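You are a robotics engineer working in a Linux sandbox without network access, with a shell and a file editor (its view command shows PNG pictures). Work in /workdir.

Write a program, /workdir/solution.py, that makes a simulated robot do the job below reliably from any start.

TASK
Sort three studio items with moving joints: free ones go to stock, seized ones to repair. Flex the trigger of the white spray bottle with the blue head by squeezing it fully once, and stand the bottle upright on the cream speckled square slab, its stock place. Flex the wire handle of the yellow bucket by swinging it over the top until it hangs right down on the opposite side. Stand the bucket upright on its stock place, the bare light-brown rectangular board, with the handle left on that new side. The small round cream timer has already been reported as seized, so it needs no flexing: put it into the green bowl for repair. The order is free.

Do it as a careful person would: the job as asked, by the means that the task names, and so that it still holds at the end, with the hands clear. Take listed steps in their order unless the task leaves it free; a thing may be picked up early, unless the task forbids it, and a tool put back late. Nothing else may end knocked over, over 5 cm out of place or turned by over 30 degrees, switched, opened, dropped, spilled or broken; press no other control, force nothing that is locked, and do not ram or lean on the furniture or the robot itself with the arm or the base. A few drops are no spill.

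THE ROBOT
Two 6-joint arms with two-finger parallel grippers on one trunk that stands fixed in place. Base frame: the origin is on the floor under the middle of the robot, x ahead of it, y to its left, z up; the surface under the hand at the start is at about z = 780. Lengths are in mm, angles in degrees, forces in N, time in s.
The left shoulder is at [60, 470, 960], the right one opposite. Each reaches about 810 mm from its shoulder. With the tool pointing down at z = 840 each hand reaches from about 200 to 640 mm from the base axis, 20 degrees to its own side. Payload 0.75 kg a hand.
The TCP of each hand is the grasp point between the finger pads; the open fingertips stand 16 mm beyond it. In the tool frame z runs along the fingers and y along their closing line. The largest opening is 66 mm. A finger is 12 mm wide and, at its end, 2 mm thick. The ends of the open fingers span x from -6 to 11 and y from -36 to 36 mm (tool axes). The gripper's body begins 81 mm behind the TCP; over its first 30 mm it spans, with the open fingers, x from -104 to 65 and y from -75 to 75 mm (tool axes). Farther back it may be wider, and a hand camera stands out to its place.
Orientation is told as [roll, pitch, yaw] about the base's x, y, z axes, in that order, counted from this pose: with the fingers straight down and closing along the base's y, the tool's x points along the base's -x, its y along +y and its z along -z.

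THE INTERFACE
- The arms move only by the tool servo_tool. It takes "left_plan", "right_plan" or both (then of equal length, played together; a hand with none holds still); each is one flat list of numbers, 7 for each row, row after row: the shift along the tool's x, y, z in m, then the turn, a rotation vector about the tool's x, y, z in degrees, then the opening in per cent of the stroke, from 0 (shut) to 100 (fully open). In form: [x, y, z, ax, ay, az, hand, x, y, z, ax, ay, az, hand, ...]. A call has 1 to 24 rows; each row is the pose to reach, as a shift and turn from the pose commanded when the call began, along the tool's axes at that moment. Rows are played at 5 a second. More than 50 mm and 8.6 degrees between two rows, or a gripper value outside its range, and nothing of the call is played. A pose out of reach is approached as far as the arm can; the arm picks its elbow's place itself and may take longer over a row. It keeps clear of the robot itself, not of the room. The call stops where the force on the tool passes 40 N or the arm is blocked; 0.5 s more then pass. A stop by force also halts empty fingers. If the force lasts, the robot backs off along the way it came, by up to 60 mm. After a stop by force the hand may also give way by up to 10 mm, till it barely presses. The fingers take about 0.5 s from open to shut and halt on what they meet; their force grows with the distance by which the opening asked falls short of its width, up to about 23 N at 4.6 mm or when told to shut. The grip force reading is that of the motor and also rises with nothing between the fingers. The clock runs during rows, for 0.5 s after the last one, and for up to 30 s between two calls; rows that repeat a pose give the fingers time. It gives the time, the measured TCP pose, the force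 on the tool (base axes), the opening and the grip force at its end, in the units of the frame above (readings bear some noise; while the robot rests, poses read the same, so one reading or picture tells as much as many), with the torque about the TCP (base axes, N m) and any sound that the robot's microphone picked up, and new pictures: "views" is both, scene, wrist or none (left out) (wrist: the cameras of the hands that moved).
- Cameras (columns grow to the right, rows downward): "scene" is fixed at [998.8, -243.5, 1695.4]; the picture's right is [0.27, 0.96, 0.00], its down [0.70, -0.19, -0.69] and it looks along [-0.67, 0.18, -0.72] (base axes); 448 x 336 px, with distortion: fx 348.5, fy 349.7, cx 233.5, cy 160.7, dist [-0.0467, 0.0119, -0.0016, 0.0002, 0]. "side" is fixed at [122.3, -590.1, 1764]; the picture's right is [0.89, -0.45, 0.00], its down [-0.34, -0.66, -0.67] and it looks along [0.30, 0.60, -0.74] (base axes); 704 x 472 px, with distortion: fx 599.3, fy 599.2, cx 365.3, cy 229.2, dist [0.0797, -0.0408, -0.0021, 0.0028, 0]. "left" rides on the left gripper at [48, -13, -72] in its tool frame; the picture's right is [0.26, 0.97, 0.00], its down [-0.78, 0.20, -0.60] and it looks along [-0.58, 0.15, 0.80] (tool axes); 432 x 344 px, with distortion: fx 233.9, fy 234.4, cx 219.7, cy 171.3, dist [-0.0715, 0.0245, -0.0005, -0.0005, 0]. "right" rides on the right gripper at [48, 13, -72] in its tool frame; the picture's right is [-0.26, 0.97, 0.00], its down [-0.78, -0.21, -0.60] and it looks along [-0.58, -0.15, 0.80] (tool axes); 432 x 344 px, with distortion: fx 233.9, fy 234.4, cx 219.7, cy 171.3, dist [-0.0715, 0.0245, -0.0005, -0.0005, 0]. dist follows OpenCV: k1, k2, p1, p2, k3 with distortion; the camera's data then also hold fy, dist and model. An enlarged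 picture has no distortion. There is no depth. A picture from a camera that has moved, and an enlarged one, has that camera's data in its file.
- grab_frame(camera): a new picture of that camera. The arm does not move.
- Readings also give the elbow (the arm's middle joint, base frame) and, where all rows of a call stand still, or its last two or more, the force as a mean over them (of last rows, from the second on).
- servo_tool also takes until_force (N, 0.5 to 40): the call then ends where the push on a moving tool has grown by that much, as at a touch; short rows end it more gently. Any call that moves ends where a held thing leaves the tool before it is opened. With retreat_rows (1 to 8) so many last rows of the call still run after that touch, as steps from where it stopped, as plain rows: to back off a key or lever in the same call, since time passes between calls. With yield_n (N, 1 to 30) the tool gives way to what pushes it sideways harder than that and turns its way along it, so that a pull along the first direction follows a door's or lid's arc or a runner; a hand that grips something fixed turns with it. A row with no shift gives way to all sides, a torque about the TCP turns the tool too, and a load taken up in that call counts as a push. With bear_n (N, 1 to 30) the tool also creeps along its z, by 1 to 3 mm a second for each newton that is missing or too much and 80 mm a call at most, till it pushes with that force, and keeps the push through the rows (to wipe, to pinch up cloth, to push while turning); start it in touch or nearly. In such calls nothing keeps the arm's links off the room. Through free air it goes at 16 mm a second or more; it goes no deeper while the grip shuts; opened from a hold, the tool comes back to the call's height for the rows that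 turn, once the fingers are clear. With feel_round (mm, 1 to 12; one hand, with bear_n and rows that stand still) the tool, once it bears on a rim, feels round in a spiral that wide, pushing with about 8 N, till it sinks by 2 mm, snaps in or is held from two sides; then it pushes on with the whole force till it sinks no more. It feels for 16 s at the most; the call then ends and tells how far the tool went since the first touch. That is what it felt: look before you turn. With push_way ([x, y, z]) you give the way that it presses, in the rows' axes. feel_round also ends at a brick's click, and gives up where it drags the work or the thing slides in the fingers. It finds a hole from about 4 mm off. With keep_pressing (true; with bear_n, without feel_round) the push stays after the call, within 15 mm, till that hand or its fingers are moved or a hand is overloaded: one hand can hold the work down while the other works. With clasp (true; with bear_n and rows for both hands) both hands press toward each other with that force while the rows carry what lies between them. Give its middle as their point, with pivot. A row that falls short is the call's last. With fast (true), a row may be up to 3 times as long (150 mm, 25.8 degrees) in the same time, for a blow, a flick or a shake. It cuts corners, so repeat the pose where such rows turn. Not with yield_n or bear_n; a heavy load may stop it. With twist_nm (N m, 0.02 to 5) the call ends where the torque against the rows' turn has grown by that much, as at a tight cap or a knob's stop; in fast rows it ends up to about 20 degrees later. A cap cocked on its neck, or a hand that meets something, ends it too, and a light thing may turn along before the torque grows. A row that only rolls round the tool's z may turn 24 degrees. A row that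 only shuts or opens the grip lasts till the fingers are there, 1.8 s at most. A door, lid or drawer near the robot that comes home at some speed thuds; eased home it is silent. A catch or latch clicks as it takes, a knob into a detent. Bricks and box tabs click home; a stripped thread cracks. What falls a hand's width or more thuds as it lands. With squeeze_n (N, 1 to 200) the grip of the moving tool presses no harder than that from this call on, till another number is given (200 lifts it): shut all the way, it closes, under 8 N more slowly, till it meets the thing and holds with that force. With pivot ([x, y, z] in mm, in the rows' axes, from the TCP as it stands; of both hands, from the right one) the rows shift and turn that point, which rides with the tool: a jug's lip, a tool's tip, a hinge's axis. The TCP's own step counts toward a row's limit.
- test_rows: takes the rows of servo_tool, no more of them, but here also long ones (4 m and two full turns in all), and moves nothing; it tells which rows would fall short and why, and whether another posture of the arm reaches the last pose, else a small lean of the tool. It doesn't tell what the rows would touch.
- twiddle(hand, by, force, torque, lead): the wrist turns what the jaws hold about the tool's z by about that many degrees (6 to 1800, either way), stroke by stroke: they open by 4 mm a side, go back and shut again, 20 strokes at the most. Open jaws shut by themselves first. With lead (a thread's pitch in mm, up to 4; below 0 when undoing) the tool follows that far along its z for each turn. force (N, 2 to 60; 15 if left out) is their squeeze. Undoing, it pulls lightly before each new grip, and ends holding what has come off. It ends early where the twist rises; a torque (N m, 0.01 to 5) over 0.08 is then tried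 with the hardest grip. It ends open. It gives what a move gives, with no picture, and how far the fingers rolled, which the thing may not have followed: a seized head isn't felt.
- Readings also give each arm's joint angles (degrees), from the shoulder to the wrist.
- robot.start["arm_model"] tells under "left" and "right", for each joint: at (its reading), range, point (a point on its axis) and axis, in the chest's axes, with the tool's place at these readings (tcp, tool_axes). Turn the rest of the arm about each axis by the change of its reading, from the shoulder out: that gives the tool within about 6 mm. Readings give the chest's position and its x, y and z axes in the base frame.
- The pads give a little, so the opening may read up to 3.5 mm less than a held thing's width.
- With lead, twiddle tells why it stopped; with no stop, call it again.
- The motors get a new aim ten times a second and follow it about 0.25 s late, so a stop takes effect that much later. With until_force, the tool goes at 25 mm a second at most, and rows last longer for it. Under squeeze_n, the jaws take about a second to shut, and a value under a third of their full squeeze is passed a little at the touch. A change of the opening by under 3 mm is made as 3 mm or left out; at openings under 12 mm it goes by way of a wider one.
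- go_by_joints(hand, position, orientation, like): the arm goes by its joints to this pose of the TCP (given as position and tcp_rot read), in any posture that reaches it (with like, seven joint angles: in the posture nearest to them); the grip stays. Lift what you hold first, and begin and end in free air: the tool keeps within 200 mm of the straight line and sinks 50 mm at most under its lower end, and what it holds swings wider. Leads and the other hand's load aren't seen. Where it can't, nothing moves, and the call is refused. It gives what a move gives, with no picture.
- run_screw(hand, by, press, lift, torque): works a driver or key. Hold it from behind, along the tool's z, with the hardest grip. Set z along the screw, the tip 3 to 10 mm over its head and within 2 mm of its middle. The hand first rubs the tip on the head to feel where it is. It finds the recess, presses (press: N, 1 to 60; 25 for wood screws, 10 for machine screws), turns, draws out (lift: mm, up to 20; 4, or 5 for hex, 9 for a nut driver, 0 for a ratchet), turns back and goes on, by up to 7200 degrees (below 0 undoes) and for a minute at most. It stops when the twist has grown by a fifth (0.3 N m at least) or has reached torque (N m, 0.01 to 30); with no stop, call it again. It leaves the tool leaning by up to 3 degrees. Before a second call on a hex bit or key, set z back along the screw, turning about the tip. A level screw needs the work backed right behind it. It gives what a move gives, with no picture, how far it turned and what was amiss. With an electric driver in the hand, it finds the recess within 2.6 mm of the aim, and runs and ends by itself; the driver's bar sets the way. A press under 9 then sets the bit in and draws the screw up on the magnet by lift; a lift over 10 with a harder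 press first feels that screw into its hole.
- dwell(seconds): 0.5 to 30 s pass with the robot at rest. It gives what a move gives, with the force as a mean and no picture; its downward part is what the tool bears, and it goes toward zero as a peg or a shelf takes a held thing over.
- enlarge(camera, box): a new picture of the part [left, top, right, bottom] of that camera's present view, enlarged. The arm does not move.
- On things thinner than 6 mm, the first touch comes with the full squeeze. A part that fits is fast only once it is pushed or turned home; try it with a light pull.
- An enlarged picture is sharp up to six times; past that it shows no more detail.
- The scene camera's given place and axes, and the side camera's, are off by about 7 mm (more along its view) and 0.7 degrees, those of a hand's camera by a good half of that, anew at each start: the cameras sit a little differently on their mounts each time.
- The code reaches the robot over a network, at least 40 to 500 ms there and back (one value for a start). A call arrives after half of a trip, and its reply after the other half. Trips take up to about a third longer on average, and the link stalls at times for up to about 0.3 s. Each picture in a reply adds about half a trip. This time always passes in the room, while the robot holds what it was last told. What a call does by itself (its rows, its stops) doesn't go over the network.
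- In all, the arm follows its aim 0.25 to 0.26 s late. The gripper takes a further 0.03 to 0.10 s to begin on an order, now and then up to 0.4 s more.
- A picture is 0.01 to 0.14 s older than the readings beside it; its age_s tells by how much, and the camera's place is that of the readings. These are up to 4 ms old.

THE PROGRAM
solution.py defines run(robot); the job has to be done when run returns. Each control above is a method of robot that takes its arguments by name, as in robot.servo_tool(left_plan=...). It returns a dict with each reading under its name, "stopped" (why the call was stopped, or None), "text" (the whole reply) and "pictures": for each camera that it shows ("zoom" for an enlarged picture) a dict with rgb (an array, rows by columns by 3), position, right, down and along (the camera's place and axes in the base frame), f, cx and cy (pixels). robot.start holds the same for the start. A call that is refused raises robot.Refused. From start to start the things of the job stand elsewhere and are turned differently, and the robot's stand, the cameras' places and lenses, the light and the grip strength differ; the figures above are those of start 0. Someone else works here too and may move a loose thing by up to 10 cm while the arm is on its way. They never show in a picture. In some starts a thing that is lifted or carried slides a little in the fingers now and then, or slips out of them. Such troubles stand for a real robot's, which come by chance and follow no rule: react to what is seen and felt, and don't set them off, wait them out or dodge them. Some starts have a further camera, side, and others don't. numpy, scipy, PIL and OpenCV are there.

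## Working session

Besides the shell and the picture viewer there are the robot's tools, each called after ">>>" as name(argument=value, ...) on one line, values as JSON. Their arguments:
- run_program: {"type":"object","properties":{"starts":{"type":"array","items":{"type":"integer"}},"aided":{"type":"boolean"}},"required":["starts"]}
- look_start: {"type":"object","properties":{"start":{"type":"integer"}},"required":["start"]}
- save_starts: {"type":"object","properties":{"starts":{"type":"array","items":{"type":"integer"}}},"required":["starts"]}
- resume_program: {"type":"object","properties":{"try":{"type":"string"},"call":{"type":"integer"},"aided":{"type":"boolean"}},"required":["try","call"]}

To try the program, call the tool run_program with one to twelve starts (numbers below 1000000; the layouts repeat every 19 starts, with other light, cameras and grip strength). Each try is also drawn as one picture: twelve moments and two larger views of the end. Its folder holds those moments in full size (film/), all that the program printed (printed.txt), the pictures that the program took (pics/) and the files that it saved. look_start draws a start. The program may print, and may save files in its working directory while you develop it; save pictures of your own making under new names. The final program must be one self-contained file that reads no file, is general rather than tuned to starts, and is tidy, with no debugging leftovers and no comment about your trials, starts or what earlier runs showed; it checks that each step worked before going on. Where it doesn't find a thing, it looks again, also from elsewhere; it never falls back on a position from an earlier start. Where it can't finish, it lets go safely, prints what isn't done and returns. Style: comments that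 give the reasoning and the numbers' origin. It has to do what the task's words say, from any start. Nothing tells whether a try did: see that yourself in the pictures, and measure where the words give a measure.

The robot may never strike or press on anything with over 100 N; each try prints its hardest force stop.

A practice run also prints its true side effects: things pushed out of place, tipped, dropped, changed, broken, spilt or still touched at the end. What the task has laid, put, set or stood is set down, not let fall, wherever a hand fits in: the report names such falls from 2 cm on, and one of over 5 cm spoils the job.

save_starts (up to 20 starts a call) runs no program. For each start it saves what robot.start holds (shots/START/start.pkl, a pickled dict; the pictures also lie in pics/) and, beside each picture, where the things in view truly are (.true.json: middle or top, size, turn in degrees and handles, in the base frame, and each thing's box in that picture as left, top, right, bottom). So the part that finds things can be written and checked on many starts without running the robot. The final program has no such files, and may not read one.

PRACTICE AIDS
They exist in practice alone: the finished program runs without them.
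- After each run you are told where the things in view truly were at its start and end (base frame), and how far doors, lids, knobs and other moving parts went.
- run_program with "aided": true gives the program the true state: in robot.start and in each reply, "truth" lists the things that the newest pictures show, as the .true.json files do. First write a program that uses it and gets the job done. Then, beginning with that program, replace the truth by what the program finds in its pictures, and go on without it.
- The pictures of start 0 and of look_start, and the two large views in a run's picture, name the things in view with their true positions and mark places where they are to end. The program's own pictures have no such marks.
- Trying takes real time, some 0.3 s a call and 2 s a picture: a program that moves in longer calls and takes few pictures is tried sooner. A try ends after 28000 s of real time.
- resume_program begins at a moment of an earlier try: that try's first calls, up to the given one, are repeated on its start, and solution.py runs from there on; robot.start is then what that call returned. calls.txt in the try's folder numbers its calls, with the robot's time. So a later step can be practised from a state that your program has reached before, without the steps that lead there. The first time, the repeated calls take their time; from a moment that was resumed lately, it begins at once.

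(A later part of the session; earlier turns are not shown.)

```bash
cd /workdir/runs; cut -c1-175 025_start5/log.txt | grep -v "sight" | awk '/done: timer/{f=1} f' | grep -v "travel" | head -120
```

```text
71 59s PRINT done: timer into the bowl
73 59s confirm slab True
83 74s   track bottle True [557.4  -7.9 789.1  89.4  -3.8   0.6   0.7] sup 0.81
85 76s   track bottle True [556.7  -6.6 788.2  89.3  -4.1   0.5   0.8] sup 0.77
87 78s   track bottle True [558.3  -6.7 787.1  88.   -4.4   1.5   0.9] sup 0.77
89 79s   track bottle True [556.5  -6.6 786.5  88.7  -4.6   1.1   0.7] sup 0.71
94 84s   track bottle True [556.6  -6.1 786.3  89.   -4.7   1.    0.7] sup 0.72
94 84s close_in bottle err [-0.1 -0.3 -0.1]
98 90s fingers left (0,) {'squeeze': 15} p [551.2   8.8 949.6] q [ 58.  53.  61.  81. -60. -68.] gap 52.0 grip 14.5 F [-5.2  7.2  3. ]
99 90s   TRUE bottle [570.  18. 882. -91.   0.]
99 90s   TRUE trigger [22.]
100 92s fingers left (0,) {'squeeze': 15} p [551.2   8.6 949.6] q [ 58.  53.  61.  81. -60. -68.] gap 52.0 grip 14.3 F [-4.4  6.4  3.6]
102 94s fingers left (0,) {} p [551.3   8.5 949.3] q [ 58.  53.  61.  81. -60. -68.] gap 51.7 grip 30.6 F [-6.5  7.7  4. ]
104 96s fingers left (66.0,) {} p [552.3   9.5 949.2] q [ 58.  53.  61.  80. -60. -68.] gap 65.8 grip 0.4 F [-4.3  6.7  3.7]
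105 96s   TRUE bottle [571.  12. 882. -89.   0.]
105 96s   TRUE trigger [-0.]
108 98s   track bottle True [560.2  -6.4 788.5  89.7  -4.7   0.9   0.6] sup 0.52
111 101s   TRUE bottle [571.  10. 882. -87.   0.]
111 101s   track bottle True [557.9  -8.7 785.7  92.6  -4.6   0.9   0.6] sup 0.59
114 103s   track bottle True [558.1  -8.4 785.9  92.7  -4.6   0.8   0.5] sup 0.65
114 103s close_in bottle err [-0.9 -0.1  0.4]
117 107s   TRUE bottle [569.  11. 882. -83.   0.]
117 107s   track bottle True [556.2  -8.1 786.5  92.9  -4.8   0.7  -0.4] sup 0.68
123 122s confirm slab True
133 138s   track bottle True [558.6 -10.3 786.8  96.1  -3.8   2.3   1.1] sup 0.82
135 139s   track bottle True [557.7  -9.8 787.5  96.1  -4.    1.9   1.1] sup 0.77
137 141s   track bottle True [558.   -9.5 787.   96.2  -4.4   2.2   1.1] sup 0.72
137 141s close_in bottle err [-1.2  0.1  0.7]
139 145s fingers left (0,) {} p [554.6  -8.1 934.2] q [ 57.  55.  62.  76. -55. -65.] gap 28.2 grip 31.8 F [-11.1  15.9   4.8]
142 149s picked ('bottle', 30.0, 32.0) p [554.4  -7.9 964.2] q [ 57.  52.  62.  78. -54. -69.] gap 28.2 grip 31.9 F [ 12.2 -19.4 -12.1]
143 149s   TRUE bottle [568.  10. 912. -83.   0.]
145 153s   TRUE bottle [501. 237. 913. -81.   1.]
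146 153s confirm slab True
148 158s STOP stopped in row 11 (left hand): the force on the tool changed by as much as was asked; the commanded pose now l
148 158s set_down level 943.1 p [490.9 213.6 942.9] q [ 46.  25. 124.  46. -65. -26.] gap 28.2 grip 31.7 F [ 2.8 -0.9 -2.5]
149 158s   TRUE bottle [502. 239. 892. -81.   1.]
150 160s fingers left (44.0,) {} p [490.8 213.8 941.6] q [ 46.  25. 124.  46. -65. -26.] gap 44.4 grip 0.0 F [ 0.2 -1.2 -2.9]
156 173s confirm slab True
168 173s PRINT done: spray bottle flexed and on the slab
170 173s confirm board True
176 185s   track bucket True [ 482.8 -325.8  776.7   -0.     0.8   -0.3    0.2] sup 0.77
176 185s look_for_handle (-1, 0, 60) -93.0 -6 best 0.79
176 185s plan right (array([ 472.7, -289.5,  780.4,   -6. ]), 1, -15, -35, -25)
178 186s   track bucket+h True [ 480.3 -327.6  781.3   -5.     1.    -1.1   -0.5] sup 0.72
180 188s   track bucket+h True [ 483.6 -325.3  787.4   -5.5    0.7   -1.5   -0.5] sup 0.58
182 190s   track bucket+h True [ 485.7 -322.   785.5   -5.     0.6   -1.7   -0.5] sup 0.59
184 192s   track bucket+h True [ 486.7 -320.8  785.1   -4.8    0.5   -1.8   -0.4] sup 0.62
184 192s close_in bucket err [-0.5 -0.6 -0.1]
186 193s   track bucket+h True [ 486.7 -319.8  784.5   -4.6    0.4   -1.9   -0.3] sup 0.59
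188 196s   TRUE handle [83.5]
188 196s   follow -83: roller 0.67+0.81 d [-0.6 -0.6] sw -84.1 rim 0.20 d [-0.3  0.3  1. ] -> [ 487.3 -320.4  784.6   -4.7   -0.6   -1.9   -0.2]
190 198s   TRUE handle [70.4]
190 198s   follow -72: roller 0.69+0.80 d [ 0.6 -1.8] sw -71.6 rim 0.20 d [-0.1  0.2  0. ] -> [ 488.9 -319.9  783.7   -4.7   -0.9   -1.9   -0.2]
192 200s   TRUE handle [65.5]
192 200s   follow -68: roller 0.75+0.84 d [ 1.1 -3.2] sw -67.6 rim 0.12 d [-0.2 -0.  -0.8] -> [ 491.9 -319.   782.4   -4.2   -0.6   -1.8   -0.2]
194 201s   TRUE bucket [ 479. -293.  912.  -88.    0.]
194 201s   follow -60: roller 0.37+0.32 d [2.9 1.2] sw -64.6 rim 0.56 d [-1.8  0.1 -4.2] -> [ 490.2 -318.9  778.2   -4.3   -0.5   -2.2   -0.3]
195 203s fingers right (30.0,) {} p [ 367.2 -304.  1105.6] q [ 59. -16. 119. -66.  74.   1.] gap 30.1 grip 0.6 F [ 1.6  5.  -6.2]
196 203s   TRUE handle [56.7]
198 204s   TRUE handle [53.5]
198 204s   follow -53: roller 0.77+0.84 d [-2.  -0.3] sw -55.3 rim 0.02 d [-0.3 -0.  -0.3] -> [ 489.9 -320.8  777.5   -4.1   -0.3   -2.2   -1.8]
200 206s   TRUE handle [46.8]
200 206s   follow -47: roller 0.75+0.87 d [ 2.5 -1.5] sw -48.8 rim 0.05 d [0.9 0.  1. ] -> [ 490.5 -318.4  775.9   -3.7   -0.7   -2.1   -2.4]
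202 208s   TRUE handle [39.9]
202 208s   follow -40: roller 0.79+0.84 d [ 4.9 -1.5] sw -42.6 rim 0.04 d [1.8 0.1 1.7] -> [ 492.1 -313.6  775.    -3.1   -0.8   -1.9   -2.4]
204 210s   TRUE handle [30.7]
204 210s   follow -33: roller 0.78+0.84 d [ 6.  -0.8] sw -33.9 rim 0.07 d [-2.2 -0.1 -1.6] -> [ 492.1 -307.7  773.9   -2.1   -1.    -1.9   -2.4]
206 211s   TRUE handle [25.3]
206 211s   follow -27: roller 0.72+0.82 d [6.2 1. ] sw -28.8 rim 0.06 d [1.6 0.1 0.9] -> [ 491.5 -301.4  774.7   -1.1   -1.1   -2.    -2.2]
208 213s   TRUE handle [20.]
208 213s   follow -20: roller 0.66+0.80 d [4.7 2.1] sw -24.0 rim 0.32 d [-3.7 -0.3 -1.7] -> [ 488.2 -297.1  775.3   -0.5   -1.3   -3.4   -2.6]
210 214s   TRUE handle [13.1]
210 214s   follow -13: roller 0.68+0.86 d [3.2 2.1] sw -16.2 rim 0.61 d [-1.3 -0.1 -0.4] -> [ 487.7 -294.   777.2    0.1   -1.7   -3.6   -3. ]
212 216s   TRUE handle [7.]
212 216s   follow -7: roller 0.64+0.81 d [0.8 2.2] sw -10.2 rim 0.64 d [-0.6 -0.  -0.1] -> [ 487.7 -293.2  779.3    0.3   -1.9   -3.8   -3.2]
214 217s   TRUE handle [-0.1]
214 217s   follow 0: roller 0.65+0.82 d [0.1 1.3] sw -3.5 rim 0.64 d [-0.1 -0.  -0. ] -> [ 489.  -293.   780.6    0.3   -1.9   -3.8   -3.1]
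216 217s confirm board True
218 219s   follow 0: roller 0.61+0.78 d [ 0.1 -0.3] sw -1.9 rim 0.64 d [-0. -0. -0.] -> [ 487.8 -292.9  780.2    0.4   -1.7   -3.7   -3.2]
220 220s   follow 0: roller 0.69+0.81 d [-0.2 -0.4] sw -1.8 rim 0.67 d [-0. -0.  0.] -> [ 487.2 -293.2  779.8    0.4   -1.8   -3.5   -3.3]
222 224s fingers right (0,) {} p [ 487.7 -287.2 1171. ] q [   5.    2.   83.   50.   71. -109.] gap 17.2 grip 32.2 F [10.6  3.   2.2]
223 224s   TRUE handle [-2.9]
226 228s picked ('handle', 18.0, 32.0) p [ 488.7 -286.4 1200.4] q [   5.    2.   76.   49.   75. -104.] gap 17.2 grip 31.5 F [  1.   -0.2 -13.2]
227 228s   TRUE bucket [ 481. -289.  943.  -88.    1.]
232 238s   TRUE bucket [ 392.   -2.  955. -109.    3.]
233 238s confirm board True
237 238s hanging [-9.6 33.3  0.   2.3 -0.4  0. ]
241 245s   TRUE bucket [ 408.  -33.  952. -110.    1.]
242 245s confirm board True
246 245s   TRUE bucket [ 410.  -33.  953. -110.    1.]
246 245s hanging [ 6.4 -3.5  0.   1.1  0.7  0. ]
250 250s   TRUE bucket [ 403.  -26.  952. -110.    1.]
261 250s confirm board True
265 250s hanging [1.3 4.  0.  0.7 0.7 0. ]
267 260s STOP stopped in row 16 (right hand): the force on the tool changed by as much as was asked; the commanded pose now 
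267 260s set_down level 1178.2 p [ 417.2  -34.4 1167.8] q [ 54.   9.  73. -14.  45. -24.] gap 17.0 grip 31.8 F [-3.1 -3.  -4.2]
268 260s   TRUE bucket [ 403.  -26.  921. -110.    1.]
268 260s   TRUE handle [-1.3]
269 262s fingers right (30.0,) {} p [ 416.7  -34.7 1167.1] q [ 54.   9.  73. -14.  45. -24.] gap 29.9 grip 0.1 F [-5.5 -6.8 -7.2]
270 262s   TRUE bucket [ 403.  -23.  919. -111.    0.]
271 262s   follow 0: roller 0.64+0.83 d [  5.8 -10.2] sw -1.6 rim 0.67 d [ 0. -0.  0.] -> [422.3 -36.4 776.7 -25.    0.2  -4.2  -2.7]
277 265s   TRUE handle [-17.1]
277 265s   follow 7: roller 0.74+0.83 d [ 2. -2.] sw 13.3 rim 0.69 d [-0.2  0.1  0.1] -> [418.6 -32.5 775.3 -24.3   0.4  -3.8  -2.7]
279 267s   TRUE handle [-21.6]
279 267s   follow 14: roller 0.75+0.83 d [1.1 0.4] sw 17.3 rim 0.77 d [-0.2  0.1  0.1] -> [418.1 -31.1 776.1 -24.   -0.1  -4.   -2.8]
281 268s   TRUE handle [-29.8]
281 268s   follow 22: roller 0.73+0.87 d [ 0.7 -1. ] sw 24.6 rim 0.77 d [-1.1  0.5  0.6] -> [416.6 -29.7 775.9 -23.7  -0.2  -4.2  -3.5]
283 270s   TRUE handle [-36.7]
283 270s   follow 29: roller 0.72+0.87 d [0.4 0.2] sw 31.5 rim 0.71 d [-0.5  0.3  0.3] -> [415.9 -28.8 776.6 -23.6  -0.1  -3.5  -4. ]
285 272s   TRUE handle [-44.6]
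285 272s   follow 36: roller 0.73+0.85 d [ 0.4 -0.4] sw 39.2 rim 0.72 d [ 0.2 -0.  -0.2] -> [415.4 -28.2 776.6 -23.4  -0.1  -3.   -4.3]
285 272s PRINT bucket handle swung over and bucket on the board: the right hand can't reach [ 510.  -63. 1128.]; looking again
286 274s fingers right (44.1,) {} p [ 498.6  -57.9 1139.4] q [ 31.  38.  30.  39.  84. -25.] gap 44.0 grip 0.3 F [-5.9 -2.8 -1.1]
287 274s   TRUE handle [-47.8]
290 281s   TRUE handle [-93.]
301 281s confirm board True
311 290s   track bucket True [403.3 -24.4 788.3 -29.5   0.9   4.1  -0.2] sup 0.58
311 290s look_for_handle (0, np.float64(-29.63518495162333), 24) None -29.63518495162333 best 0.52
316 304s   track bucket True [400.7 -29.3 797.7 -29.7  -2.7  -1.5   0.1] sup 0.70
316 304s look_for_handle (1, np.float64(-29.63518495162333), 24) 93.0 -17.63518495162333 best 0.71
```

```bash
cd /workdir/runs; cut -c1-175 025_start11/log.txt | grep -v "sight" | awk '/picked \(.timer/{f=1} f; /done: timer/{exit}' | head -50; grep -E "hanging|TRUE bucket|set_down" 025_start{7,11}/log.txt | cut -c1-120
```

```text
78 83s picked ('timer', 62.0, 86.5) p [268.5 302.1 902.2] q [ 40.  -8. 131.  -2.  57.   3.] gap 60.9 grip 32.7 F [  0.    0.9 -13. ]
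79 83s   TRUE timer [267. 303. 883. -50.   0.]
81 86s   TRUE timer [283. 419. 882. -24.   2.]
81 86s   track bowl True [270.9 429.4 781.2 -12.2  -1.6   1.    0.3] sup 0.71
83 88s   TRUE timer [270. 427. 873. -23.   1.]
83 88s   track bowl True [270.6 428.6 781.1 -12.   -1.5   0.8   0.3] sup 0.75
83 88s close_in bowl err [0.6 0.1 0.1]
85 95s STOP stopped in row 18 (left hand): the force on the tool changed by as much as was asked; the commanded pose now l
85 95s set_down level 824.1 p [273.2 429.2 823.3] q [ 12.  -5. 148.  -3.  35.   2.] gap 60.9 grip 32.8 F [-3.  -0.6  1.7]
86 95s   TRUE timer [272. 429. 804. -23.   0.]
87 98s fingers left (66.0,) {} p [273.3 429.2 823.4] q [ 12.  -5. 148.  -2.  35.   2.] gap 65.9 grip 0.1 F [-0.8 -1.7 -0.4]
91 103s   track bowl True [268.7 427.3 781.7 -11.9  -1.8   1.    0.3] sup 0.99
91 103s   track timer True [276.5 429.4 788.1 -12.1  -1.8  -0.3   0.3] sup 0.93
93 109s travel left p [ 301.   469.1 1158.4] q [  0. -19.  90.  -0. 109.  -0.] gap 65.9 grip 0.0 F [-10.1  -1.3 -12. ]
93 109s PRINT done: timer into the bowl
025_start7/log.txt:63 60s set_down level 821.9 p [390.9 286.2 822. ] q [ 31.  20. 112.  -5.  49.   5.] gap 61.4 grip 20.
025_start7/log.txt:155 186s set_down level 927.3 p [488.6  -8.4 930.1] q [ 62.  45.  82.  71. -59. -52.] gap 28.1 grip 2
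025_start7/log.txt:188 242s set_down level 952.8 p [587.2 165.  946.3] q [  43.   38.   96. -126.   58.  146.] gap 27.7 
025_start7/log.txt:236 297s   TRUE bucket [ 529. -342.  912.  -89.    0.]
025_start7/log.txt:268 327s   TRUE bucket [ 528. -342.  944.  -88.    0.]
025_start7/log.txt:272 337s   TRUE bucket [ 449.  -64.  944. -121.    2.]
025_start7/log.txt:279 337s hanging [ 3.6 19.3  0.   1.1 -1.   0. ]
025_start7/log.txt:283 344s   TRUE bucket [ 446.  -82.  944. -121.    1.]
025_start7/log.txt:289 344s   TRUE bucket [ 447.  -82.  946. -121.    1.]
025_start7/log.txt:290 344s hanging [-0.7 -1.1  0.   0.2 -0.3  0. ]
025_start7/log.txt:292 352s set_down level 1170.4 p [ 457.3  -88.  1172.1] q [ 50.   8.  75. -25.  47. -17.] gap 16.8 gr
025_start7/log.txt:293 352s   TRUE bucket [ 447.  -84.  921. -122.    1.]
025_start7/log.txt:295 355s   TRUE bucket [ 448.  -83.  919. -122.    0.]
025_start11/log.txt:85 95s set_down level 824.1 p [273.2 429.2 823.3] q [ 12.  -5. 148.  -3.  35.   2.] gap 60.9 grip 32
025_start11/log.txt:172 235s set_down level 937.4 p [467.5 376.4 937. ] q [ 36.  19. 138.  57. -74. -21.] gap 29.0 grip 
025_start11/log.txt:220 299s   TRUE bucket [ 430. -192.  912.  -89.    0.]
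025_start11/log.txt:247 327s   TRUE bucket [ 430. -193.  942.  -89.    1.]
025_start11/log.txt:251 338s   TRUE bucket [ 347.   68.  944. -124.    1.]
025_start11/log.txt:258 338s hanging [ 0.5 -1.6  0.   0.1 -1.1  0. ]
025_start11/log.txt:260 347s set_down level 1175.6 p [ 339.    71.9 1176.2] q [56. 21. 56. 29. 53.  9.] gap 16.8 grip 32
025_start11/log.txt:261 347s   TRUE bucket [ 342.   66.  921. -123.    1.]
025_start11/log.txt:263 350s   TRUE bucket [ 342.   67.  919. -123.    0.]
```

```bash
cd /workdir; ls; ls dev dev/parts; wc -l dev/parts/*; cat dev/build.sh; cat dev/ed.py
```

```text
dev
pics
runs
shots
solution.py
start0
dev:
__pycache__
build.sh
cam.py
col.py
col2.py
core.py
dv.py
ed.py
harness.py
joint.py
kin.py
lab.py
lda.py
m.png
m1.png
m2.png
m_bucket.py
m_fing.py
m_fing2.py
m_timer.py
meas.py
mont.py
p_bucket.py
parts
probe.py
summ.py
sysid.py
t_eye.py
t_first.py
t_plan.py
t_play.py
t_roll.py
t_search.py
t_zoom.py
v_board.py
v_fing.py
v_maps.py
v_raw.py

dev/parts:
10_geom.py
20_shapes.py
30_vision.py
40_track.py
50_arm.py
60_survey.py
70_job.py
72_timer.py
74_bottle.py
76_bucket.py
90_run.py
   99 dev/parts/10_geom.py
   96 dev/parts/20_shapes.py
  270 dev/parts/30_vision.py
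   98 dev/parts/40_track.py
  174 dev/parts/50_arm.py
  140 dev/parts/60_survey.py
  121 dev/parts/70_job.py
   88 dev/parts/72_timer.py
  152 dev/parts/74_bottle.py
  272 dev/parts/76_bucket.py
   31 dev/parts/90_run.py
 1541 total
cat /workdir/dev/parts/*.py > /workdir/dev/core.py
def sub(f,a,b):
    f='/workdir/dev/parts/'+f if '/' not in f else f
    s=open(f).read(); assert s.count(a)==1,(f,a,s.count(a)); open(f,'w').write(s.replace(a,b))
def cut(f,a,b,new):
    "replace from the start of a up to the start of b"
    f='/workdir/dev/parts/'+f if '/' not in f else f
    s=open(f).read(); assert s.count(a)==1,(f,a,s.count(a)); i=s.index(a); j=s.index(b,i+1) if b else len(s); open(f,'w').write(s[:i]+new+s[j:])
```

```bash
cd /workdir/dev; cat parts/10_geom.py parts/20_shapes.py parts/30_vision.py
```

```text
import itertools

import cv2
import numpy as np
from scipy.linalg import block_diag
from scipy.spatial.transform import Rotation

# ----------------------------------------------------------------------------------------
# Geometry and kinematics (mm, degrees, base frame)
# ----------------------------------------------------------------------------------------

UP = np.array([0.0, 0.0, 1.0])
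TOOL_DOWN = np.diag([-1.0, 1.0, -1.0])  # tool axes at roll = pitch = yaw = 0
TABLE_Z = 780.0

# From robot.start["arm_model"]: link lengths, the upper arm's built-in slant and the ranges
# of the six joints that move. The left arm's yaw and roll joints count the other way round.
SHOULDER = {"left": np.array([60.0, 470.0, 960.0]), "right": np.array([60.0, -470.0, 960.0])}
SENSE = {"left": -1.0, "right": 1.0}
UPPER_ARM, FOREARM, WRIST_TO_TCP, SLANT = 305.9, 300.0, 199.8, 11.25
JOINT_MIN = np.array([-175.0, -104.0, 2.0, -175.0, -105.0, -175.0])
JOINT_MAX = np.array([175.0, 70.0, 178.0, 175.0, 126.0, 175.0])


def vec(*values):
    return np.array(values, float)


def norm(v):
    return float(np.linalg.norm(v))


def wrap(angle):
    return (angle + 180.0) % 360.0 - 180.0


def heading(v):
    return float(np.degrees(np.arctan2(v[1], v[0])))


def rot_y(angle):
    c, s = np.cos(np.radians(angle)), np.sin(np.radians(angle))
    return np.array([[c, 0, s], [0, 1, 0], [-s, 0, c]])


def rot_z(angle):
    c, s = np.cos(np.radians(angle)), np.sin(np.radians(angle))
    return np.array([[c, -s, 0], [s, c, 0], [0, 0, 1]])


def turn(rotvec):
    return cv2.Rodrigues(np.radians(np.asarray(rotvec, float)))[0]


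def rotvec_of(rot):
    return Rotation.from_matrix(rot).as_rotvec(degrees=True)


def aim(azimuth, dip, roll=0.0):
    """Tool axes with the fingers pointing along `azimuth`, `dip` below the level. With no
    roll the fingers close sideways and the hand camera is underneath."""
    return rot_z(azimuth) @ rot_y(dip - 90.0) @ TOOL_DOWN @ rot_z(roll)


def forward(hand, q):
    """TCP, tool axes, elbow and wrist for six joint angles."""
    s = SENSE[hand]
    yaw = rot_z(s * q[0])
    elbow = SHOULDER[hand] + (yaw @ rot_y(q[1] + SLANT))[:, 2] * UPPER_ARM
    fore = yaw @ rot_y(q[1] + q[2])
    wrist = elbow + fore[:, 2] * FOREARM
    rot = fore @ rot_z(s * q[3]) @ rot_y(q[4]) @ rot_z(s * q[5])
    return wrist + rot[:, 2] * WRIST_TO_TCP, rot, elbow, wrist


def inverse(hand, pos, rot, spare=0.0):
    """The elbow-up joint angles (two wrist postures at most) that reach a pose, with
    `spare` degrees left to every joint's stop and to the straight elbow."""
    s = SENSE[hand]
    w = pos - rot[:, 2] * WRIST_TO_TCP - SHOULDER[hand]
    cos_bend = (w @ w - UPPER_ARM**2 - FOREARM**2) / (2 * UPPER_ARM * FOREARM)
    if abs(cos_bend) >= np.cos(np.radians(3 * spare)):
        return []
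    bend = np.arccos(cos_bend)
    lean = np.arctan2(np.hypot(w[0], w[1]), w[2]) - np.arctan2(
        FOREARM * np.sin(bend), UPPER_ARM + FOREARM * cos_bend)
    lean, bend = np.degrees([lean, bend])
    m = (rot_z(heading(w)) @ rot_y(lean + bend)).T @ rot
    found = []
    for k in (1.0, -1.0):
        roll, pitch, spin = np.degrees([np.arctan2(k * m[1, 2], k * m[0, 2]),
                                        k * np.arccos(np.clip(m[2, 2], -1, 1)),
                                        np.arctan2(k * m[2, 1], -k * m[2, 0])])
        q = vec(s * heading(w), lean - SLANT, bend + SLANT, s * roll, pitch, s * spin)
        if np.all(q >= JOINT_MIN + spare) and np.all(q <= JOINT_MAX - spare):
            found.append(q)
    return found


# ----------------------------------------------------------------------------------------
# Shapes of the things, measured by fitting outlines to enlarged pictures. Each has its
# origin under its middle; the bottle's nozzle and the handle's swing are along its x.
# ----------------------------------------------------------------------------------------


def lathe(*profile, sides=48):
    """Corners of a turned body, from (radius, height) pairs."""
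    a = np.arange(sides) * 2 * np.pi / sides
    return np.concatenate([np.stack([r * np.cos(a), r * np.sin(a), 0 * a + z], 1)
                           for r, z in profile])


def block(low, high, bevel):
    """Corners of a box with rounded edges."""
    ways = np.array([d for d in itertools.product((-1.0, 0.0, 1.0), repeat=3) if any(d)])
    ways /= np.linalg.norm(ways, axis=1)[:, None]
    corners = np.array(list(itertools.product(*zip(vec(*low) + bevel, vec(*high) - bevel))))
    return (corners[:, None] + bevel * ways).reshape(-1, 3)


def rod(start, end, radius):
    """Corners of a round rod that lies in the x-z plane."""
    d = vec(*end) - vec(*start)
    body = lathe((radius, 0), (radius, norm(d)), sides=16)
    return body @ rot_y(np.degrees(np.arctan2(d[0], d[2]))).T + start


def sheet(half_x, half_y, z):
    return np.array([(i * half_x, j * half_y, z) for i in (-1, 1) for j in (-1, 1)], float)


class Shape:
    """Convex parts, each with the name of its colour ("plain": any edge will do).
    grain: the step in mm at which it is searched for. period: the turn after which it looks
    the same (0 for round things). core: points that show the first part's colour."""

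    def __init__(self, parts, grain, period=0, core=()):
        self.parts, self.grain, self.period = parts, grain, period
        self.core = np.array(core, float)


TIMER_RADIUS, TIMER_HEIGHT = 31.0, 59.5
TIMER = Shape([("cream", lathe((31, 46), (31, 51.7), (29.5, 54.7), (26, TIMER_HEIGHT))),
               ("plain", lathe((28, 0), (31, 3), (31, 48)))],
              grain=5, core=lathe((0, 59), (18, 59), sides=6))

BOWL_RADIUS, BOWL_HEIGHT, BOWL_FLOOR = 65.0, 50.5, 7.0
BOWL = Shape([("green", lathe((30, 0), (50, 14), (58.8, 28), (64.6, BOWL_HEIGHT)))],
             grain=8, core=lathe((20, 45), (45, 45), sides=6))

SLAB_TOP, BOARD_TOP = 10.0, 7.0
SLAB = Shape([("cream", sheet(90, 90, SLAB_TOP))], grain=8, period=90,
             core=lathe((30, SLAB_TOP), (70, SLAB_TOP), sides=8))
BOARD = Shape([("brown", sheet(120, 140, BOARD_TOP))], grain=8, period=180,
              core=lathe((30, BOARD_TOP), (65, BOARD_TOP), (100, BOARD_TOP), sides=12))

TRIGGER_PIVOT, TRIGGER_STROKE = vec(38, 0, 186), 22.0
HEAD = [("blue", block((-27.4, -10.3, 183), (50.0, 10.3, 204), 3)),
        ("blue", block((-15.6, -9.6, 167.7), (11.7, 9.6, 187), 2)),
        ("blue", lathe((15.7, 153.5), (15.7, 167.7), sides=24))]
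FLASK = [("plain", block((46, -7.8, 186.7), (59.8, 7.8, 202.3), 1.5)),
         ("plain", lathe((13.9, 130.5), (13.9, 155), sides=24)),
         ("plain", lathe((30, 0), (34, 5), (34, 94), (31, 102), (14.9, 130.5), sides=32))]
TRIGGER = [rod((37.7, 0, 186), (39.9, 0, 160.8), 4.85), rod((39.9, 0, 160.8), (49.9, 0, 138.5), 4.85)]
BOTTLE = Shape(HEAD + FLASK + [("plain", part) for part in TRIGGER], grain=4, period=360,
               core=[(x, 0, 194) for x in (-18, 0, 20, 40)])

BUCKET_RADIUS, BUCKET_HEIGHT = 138.6, 265.0
HINGE_HEIGHT, HANDLE_RADIUS, HANDLE_STOP = 245.0, 146.3, 93.0
PAIL = [("yellow", lathe((100.5, 0), (103.8, 4), (133.1, 255), sides=96)),
        ("yellow", lathe((BUCKET_RADIUS, 248), (BUCKET_RADIUS, 263), (137, BUCKET_HEIGHT), sides=96))]
BUCKET = Shape(PAIL, grain=14, core=lathe((40, 250), (100, 250), sides=8))
BARREL = lathe(*[(r, s * y) for r, y in ((4.6, 44.7), (8.9, 40.7), (10.3, 15)) for s in (-1, 1)],
               sides=20)[:, [0, 2, 1]]
ROLLER = Shape([("white", BARREL)], grain=3, period=180, core=[(0, y, 0) for y in (-30, 0, 30)])


def roller_at(swing):
    """Middle of the handle's white roller; swing is 0 straight up and positive toward +x."""
    return vec(0, 0, HINGE_HEIGHT) + rot_y(swing)[:, 2] * HANDLE_RADIUS


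def bucket_with_handle(swing):
    return Shape([("white", BARREL + roller_at(swing))] + PAIL, grain=5, period=360,
                 core=ROLLER.core + roller_at(swing))


def finger_shape(gap):
    """Both fingers, in the tool frame, as far back as the hand camera sees them."""
    tip = list(itertools.product((-0.6, 8.9), (0.0, 2.85), (16.0,)))
    root = list(itertools.product((-24.2, 22.7), (6.4, 29.8), (-50.0,)))
    return Shape([("dark", (np.array(tip + root) + vec(0, gap / 2, 0)) * vec(1, side, 1))
                  for side in (-1, 1)], grain=1.5, core=[(4, s * (gap / 2 + 3), 5) for s in (-1, 1)])


# ----------------------------------------------------------------------------------------
# Vision: outlines of the shapes are laid over a picture and moved until they lie on edges
# ----------------------------------------------------------------------------------------


def ramp(x, low, high):
    return np.clip((x - low) / (high - low), 0.0, 1.0)


def sample(image, uv, outside=0.0):
    """The image at pixel places of any array shape."""
    flat = np.asarray(uv, np.float32).reshape(-1, 2)
    count = len(flat)
    flat = np.resize(flat, (count // 1024 + 1, 1024, 2))  # remap wants a 2-D map
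    got = cv2.remap(image, flat, None, cv2.INTER_LINEAR, borderValue=(outside,) * 4)
    return got.reshape((-1,) + image.shape[2:])[:count].reshape(uv.shape[:-1] + image.shape[2:])


class View:
    """A picture without distortion, its camera, and how much each pixel is of each colour.
    Colours are logarithms of brightness, red/green and yellow/blue, counted from `tint`, the
    table's colour in that camera: this takes out exposure and colour cast."""

    def __init__(self, pic, tint=None):
        self.f = vec(pic["f"], pic.get("fy", pic["f"]))
        self.c = vec(pic["cx"], pic["cy"])
        self.pos = vec(*pic["position"])
        axes = np.stack([pic["right"], pic["down"], pic["along"]], 1)
        self.rot = Rotation.from_matrix(axes).as_matrix()
        rgb = np.asarray(pic["rgb"], np.float32)
        self.size = vec(rgb.shape[1], rgb.shape[0])
        if "dist" in pic:
            k = np.array([[self.f[0], 0, self.c[0]], [0, self.f[1], self.c[1]], [0, 0, 1]])
            rgb = cv2.undistort(rgb, k, vec(*pic["dist"]))
        self.rgb = cv2.GaussianBlur(rgb, (0, 0), 0.8)
        r, g, b = np.moveaxis(self.rgb, 2, 0)
        # Hue counts for more than brightness in an edge: shadows change brightness only.
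        self.shade = np.dstack([(r + g + b) / 3, 3 * (r - g), r + g - 2 * b])
        r, g, b = np.log(r + 4), np.log(g + 4), np.log(b + 4)
        self.logs = np.dstack([(r + g + b) / 3, r - g, (r + g) / 2 - b])
        self.tint = self.table_colour() if tint is None else tint
        self.maps = {}
        self.covered = None

    def table_colour(self):
        """The brighter half of what lies in the work area is mostly bare table."""
        grid = np.mgrid[280:700:10, -800:800:10, TABLE_Z:TABLE_Z + 1].reshape(3, -1).T
        seen = sample(self.logs, self.project(grid))
        seen = seen[seen[:, 0] > 4.0]
        return np.median(seen[seen[:, 0] >= np.median(seen[:, 0])], axis=0)

    def colour(self, name):
        """About 1 on things of that colour and 0 elsewhere; the numbers are the things'
        measured colours, with room for shade and gloss."""
        if name not in self.maps:
            light, red, yellow = np.moveaxis(self.logs - self.tint, 2, 0)

            def near(red0, yellow0, red_room, yellow_room):
                off = np.hypot((red - red0) / red_room, (yellow - yellow0) / yellow_room)
                return ramp(off, 1.5, 0.75)

            def pale():
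                return near(0, 0, 0.12, 0.17) * ramp(light, -1.0, -0.7)

            self.maps[name] = {
                "dark": lambda: ramp(light, -0.8, -1.05) * near(-0.06, -0.12, 0.17, 0.22),
                "yellow": lambda: ramp(yellow, 0.35, 0.7) * near(0.17, yellow, 0.25, 1),
                "green": lambda: ramp(red, -0.1, -0.2) * ramp(yellow - 0.7 * red, -0.04, 0.04),
                "blue": lambda: near(-0.3, -0.5, 0.11, 0.22) * ramp(light, -0.25, -0.55),
                "white": lambda: near(-0.06, -0.08, 0.2, 0.3) * ramp(light, -1.4, -1.0),
                # Shade deepens the table's own hue (yellow = 1.6 red); cream lies off that line.
                # In bright light it is the first to be overexposed, and has no hue then.
                "cream": lambda: np.where(self.rgb[..., 1] > 251, 1,
                                          pale() * np.clip((yellow - 1.6 * red) / 0.035, -1, 2)),
                "brown": lambda: pale() * np.clip(48 * red - 9 * yellow + 0.9 * light, -1, 4),
            }[name]().astype(np.float32)
        return self.maps[name]

    def contrast(self, name, inside, outside):
        """How well the colours at pairs of pixels suit the edge of a thing of that colour."""
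        colour = sample(self.colour(name), inside)
        if name != "white":
            return colour - sample(self.colour(name), outside)
        # Wall and table are as pale as the roller, so any edge counts that runs the right way,
        # unless it is a finger's own. Directions are compared as doubled complex angles.
        if "edges" not in self.maps:
            dx, dy = (cv2.Sobel(self.shade, cv2.CV_32F, *axis, scale=1 / 8) for axis in ((1, 0), (0, 1)))
            double = np.sum((dx + 1j * dy) ** 2, 2)
            mean = cv2.GaussianBlur(np.dstack([double.real, double.imag, abs(double)]), (0, 0), 1.5)
            self.maps["edges"] = np.float32(mean[..., :2] / (mean[..., 2:] + 2.0))
        across = (outside - inside) @ (1, 1j)
        edge = sample(self.maps["edges"], (inside + outside) / 2) @ (1, 1j)
        finger = abs(sample(self.covered, outside) - sample(self.covered, inside))
        return colour * np.maximum(np.real(edge * across.conj() / across) * (1 - 0.6 * finger),
                                   sample(self.colour("yellow"), outside))

    def pixels(self, local):
        """Pixel places of points given in the camera's frame."""
        return self.c + self.f * local[..., :2] / np.maximum(local[..., 2:], 5.0)

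    def project(self, points):
        return self.pixels((points - self.pos) @ self.rot)

    def cover(self, shape, rot, shift):
        """Marks what the fingers, or a thing in them, hide from a hand camera."""
        if self.covered is None:
            self.covered = np.zeros(self.rgb.shape[:2], np.float32)
        for _, corners in shape.parts:
            hull = cv2.convexHull(np.int32(self.pixels(corners @ rot.T + shift) + 0.5))
            cv2.fillConvexPoly(self.covered, hull, 1.0)
            cv2.polylines(self.covered, [hull], True, 1.0, 3)
        # The head's shaded underside is as dark as the robot; only their places tell them apart.
        self.maps["blue"] = np.maximum(self.colour("blue"), 0.7 * self.colour("dark")) * (1 - self.covered)

    def hidden(self, uv, name):
        """1 where a thing of this colour can't be judged: the picture ends, or the robot is in
        the way, or, for the flat board, the bucket."""
        masks = [] if self.covered is None or name == "white" else [self.covered]
        if name not in ("dark", "white") and not (masks and name == "blue"):
            masks.append(self.colour("dark"))
        if name == "brown":
            masks.append(self.colour("yellow"))
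        outside = np.any((uv < 1) | (uv > self.size - 2), axis=-1)
        return np.max([outside] + [sample(mask, uv) for mask in masks], axis=0)


def outline(view, shape, rot, shift, count):
    """About `count` points on the shape's outline, for rot and shift from the shape's frame
    to the camera's: the points (shape's frame), their outward normals in the picture, and
    their colours. A part is covered by those listed before it and those of its own colour."""
    hulls = []
    for _, corners in shape.parts:
        uv = view.pixels(corners @ rot.T + shift)
        order = cv2.convexHull(uv.astype(np.float32), returnPoints=False)[:, 0]
        side = np.roll(uv[order], -1, 0) - uv[order]
        normal = side[:, ::-1] * (1, -1) / (np.linalg.norm(side, axis=1, keepdims=True) + 1e-9)
        near = np.clip(uv[order], -0.15 * view.size, 1.15 * view.size)  # what is far out gets few points
        length = np.linalg.norm(np.roll(near, -1, 0) - near, axis=1) + 1e-6
        hulls.append((corners[order], uv[order], normal, length))
    spacing = [np.sqrt(h[3].sum()) for h in hulls]
    points, normals, names = [], [], []
    for i, (corners, _, normal, length) in enumerate(hulls):
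        name = shape.parts[i][0]
        n = int(count * spacing[i] / sum(spacing)) + 4
        ends = np.cumsum(length)
        at = (np.arange(n) + 0.5) * ends[-1] / n
        j = np.searchsorted(ends, at)
        left = ((ends[j] - at) / length[j])[:, None]
        found = corners[j] * left + corners[(j + 1) % len(corners)] * (1 - left)
        local = found @ rot.T + shift
        uv, keep = view.pixels(local), local[:, 2] > 20
        for k, (_, start, outward, _) in enumerate(hulls):
            if k < i or (k > i and shape.parts[k][0] == name):
                keep &= (uv @ outward.T - np.sum(start * outward, 1)).max(1) > 0.5
        points.append(found[keep])
        normals.append(normal[j][keep])
        names += [name] * int(keep.sum())
    return np.concatenate(points), np.concatenate(normals), np.array(names, str)


def sweep(view, shape, rot, shift, moves, grain):
    """For each of `moves` (camera's frame), how well colour changes across the outline."""
    name = shape.parts[0][0]
    core = view.pixels(shape.core @ rot.T + shift + moves[:, None])
    filled = ramp(sample(view.colour(name), core), 0.1, 0.6).sum(1)
    filled /= np.sum(1 - view.hidden(core, name), 1) + 0.5
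    score = np.zeros(len(moves))
    worth = np.flatnonzero(filled > 0.3)
    if not len(worth):
        return score
    points, normals, names = outline(view, shape, rot, shift, 50 * len(shape.parts) ** 0.5)
    local = points @ rot.T + shift + moves[worth, None]
    uv = view.pixels(local)
    across = normals * np.maximum(1.2, 0.9 * grain * view.f[0] / local[..., 2:])
    total, count = 0.0, 0
    for name in set(names) - {"plain"}:
        inside, outside = (uv[:, names == name] + k * across[:, names == name] for k in (-1, 1))
        step = np.clip(view.contrast(name, inside, outside), -0.3, 1)
        hidden = view.hidden(inside, name)
        total = total + np.sum(step * (1 - hidden) + 0.2 * hidden, 1)
        count += inside.shape[1]
    score[worth] = total / max(count, 1) * np.minimum(filled[worth] / 0.75, 1)
    return score


def edges_near(view, uv, normals, names, reach, margin):
    """Along each normal: the places of edges (pixels from the outline) and how likely each
    is the one sought, by its sharpness and by the colours `margin` pixels to either side."""
    at = np.arange(-reach, reach + 0.1, 0.5)
    line = uv[:, None] + at[None, :, None] * normals[:, None]
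    along = normals[:, None, ::-1] * (1, -1)
    shade = sum(sample(view.shade, line + k * along) for k in (-1.2, 0, 1.2)) / 3
    slope = np.linalg.norm(shade[:, 2:] - shade[:, :-2], axis=-1)
    before, peak, after = slope[:, :-2], slope[:, 1:-1], slope[:, 2:]
    is_peak = (peak >= before) & (peak > after)
    place = at[2:-2] + is_peak * 0.25 * (before - after) / np.minimum(before + after - 2 * peak, -1e-6)
    weight = is_peak * peak**2 / (peak**2 + 9.0)
    for name in set(names):
        rows = names == name
        inside, outside = (line[rows, 2:-2] + k * margin * normals[rows, None] for k in (-1, 1))
        if name == "plain":
            weight[rows] *= 0.5 * peak[rows] / (peak[rows] + 4.0)
        else:
            weight[rows] *= np.clip(view.contrast(name, inside, outside), 0, 1)
        # An edge against something that may be in front could be that thing's own edge.
        weight[rows] *= (1 - view.hidden(inside, name)) * (1 - 0.7 * view.hidden(outside, name))
    return place, weight


def fit(view, shape, placed, start, mean, cov, grain):
    """Gauss-Newton fit of the outline to edges, from coarse to fine. placed(x) gives rot and
    shift into the camera's frame; mean and cov are what is known of x beforehand.
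    Returns x, its covariance, and the share of the visible coloured outline that fits."""
    x, prior = np.array(start, float), np.linalg.inv(cov)
    rot, shift = placed(x)
    pixel = view.f[0] / max((shape.core.mean(0) @ rot.T + shift)[2], 40.0)  # per mm
    fine = max(0.8, 0.12 * shape.grain * pixel)
    margin = max(2.0, 0.3 * shape.grain * pixel)
    for blur in np.r_[np.geomspace(max(0.8 * grain * pixel, 2 * fine), fine, 7), fine, fine]:
        rot, shift = placed(x)
        points, normals, names = outline(view, shape, rot, shift, 150 * len(shape.parts) ** 0.5)
        if len(points) < 10:
            return x, cov, 0.0
        uv = view.pixels(points @ rot.T + shift)
        place, weight = edges_near(view, uv, normals, names, 3 * blur + 1.5, margin)
        weight = weight * np.exp(-place**2 / (2 * blur**2))
        found = weight.sum(1)
        offset = (weight * place).sum(1) / (found + 1e-9)
        # Neighbouring points err together, so about four of them count as one measurement.
        trust = found / (found + 0.2) / (4 * blur**2)
        jac = np.empty((len(points), len(x)))
        for i, dx in enumerate(0.05 * np.eye(len(x))):
            rot, shift = placed(x + dx)
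            jac[:, i] = np.sum((view.pixels(points @ rot.T + shift) - uv) * normals, 1) / 0.05
        info = jac.T @ (trust[:, None] * jac) + prior
        x = x + np.linalg.solve(info, 1.3 * jac.T @ (trust * offset) + 1.3 * prior @ (mean - x))
    coloured = names != "plain"
    clear = 1 - view.hidden(uv - margin * normals, shape.parts[0][0])[coloured]
    good = np.minimum(found / 0.35, 1)[coloured]
    # The fewer points are in sight, the less they prove.
    return x, np.linalg.inv(info), float(good.sum() / (0.75 * clear.sum() + 0.25 * len(clear) + 1))


def standing(view):
    """placed() for x = (x, y, z, yaw) of a thing that stands upright."""
    return lambda x: (view.rot.T @ rot_z(x[3]), view.rot.T @ (x[:3] - view.pos))


def search(view, shape, middle, half, keep=3):
    """The best places (score, [x, y, z, yaw]) for a shape within `half` (x, y) of `middle`.
    An outline is drawn once for each turn and each tile of up to 200 mm, and slid about."""
    grain = shape.grain
    turns = np.arange(0, shape.period, 10 if shape.period == 360 else 7.5) if shape.period else [0]
    counts = np.ceil(vec(*half) / 100)
    dx, dy = half / counts
    tile = np.mgrid[-dx:dx:grain, -dy:dy:grain, 0:1].reshape(3, -1).T
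    found = []
    for i, j in itertools.product(*(np.arange(1 - n, n, 2) for n in counts)):
        centre = middle[:3] + (i * dx, j * dy, 0)
        for yaw in turns:
            score = sweep(view, shape, *standing(view)(vec(*centre, yaw)), tile @ view.rot, grain)
            best = int(np.argmax(score))
            found.append((score[best], vec(*(centre + tile[best]), yaw)))
    chosen = []
    for score, pose in sorted(found, key=lambda item: -item[0]):
        if len(chosen) < keep and all(norm(pose[:2] - p[:2]) > 40 for _, p in chosen):
            chosen.append((score, pose))
    return chosen
```

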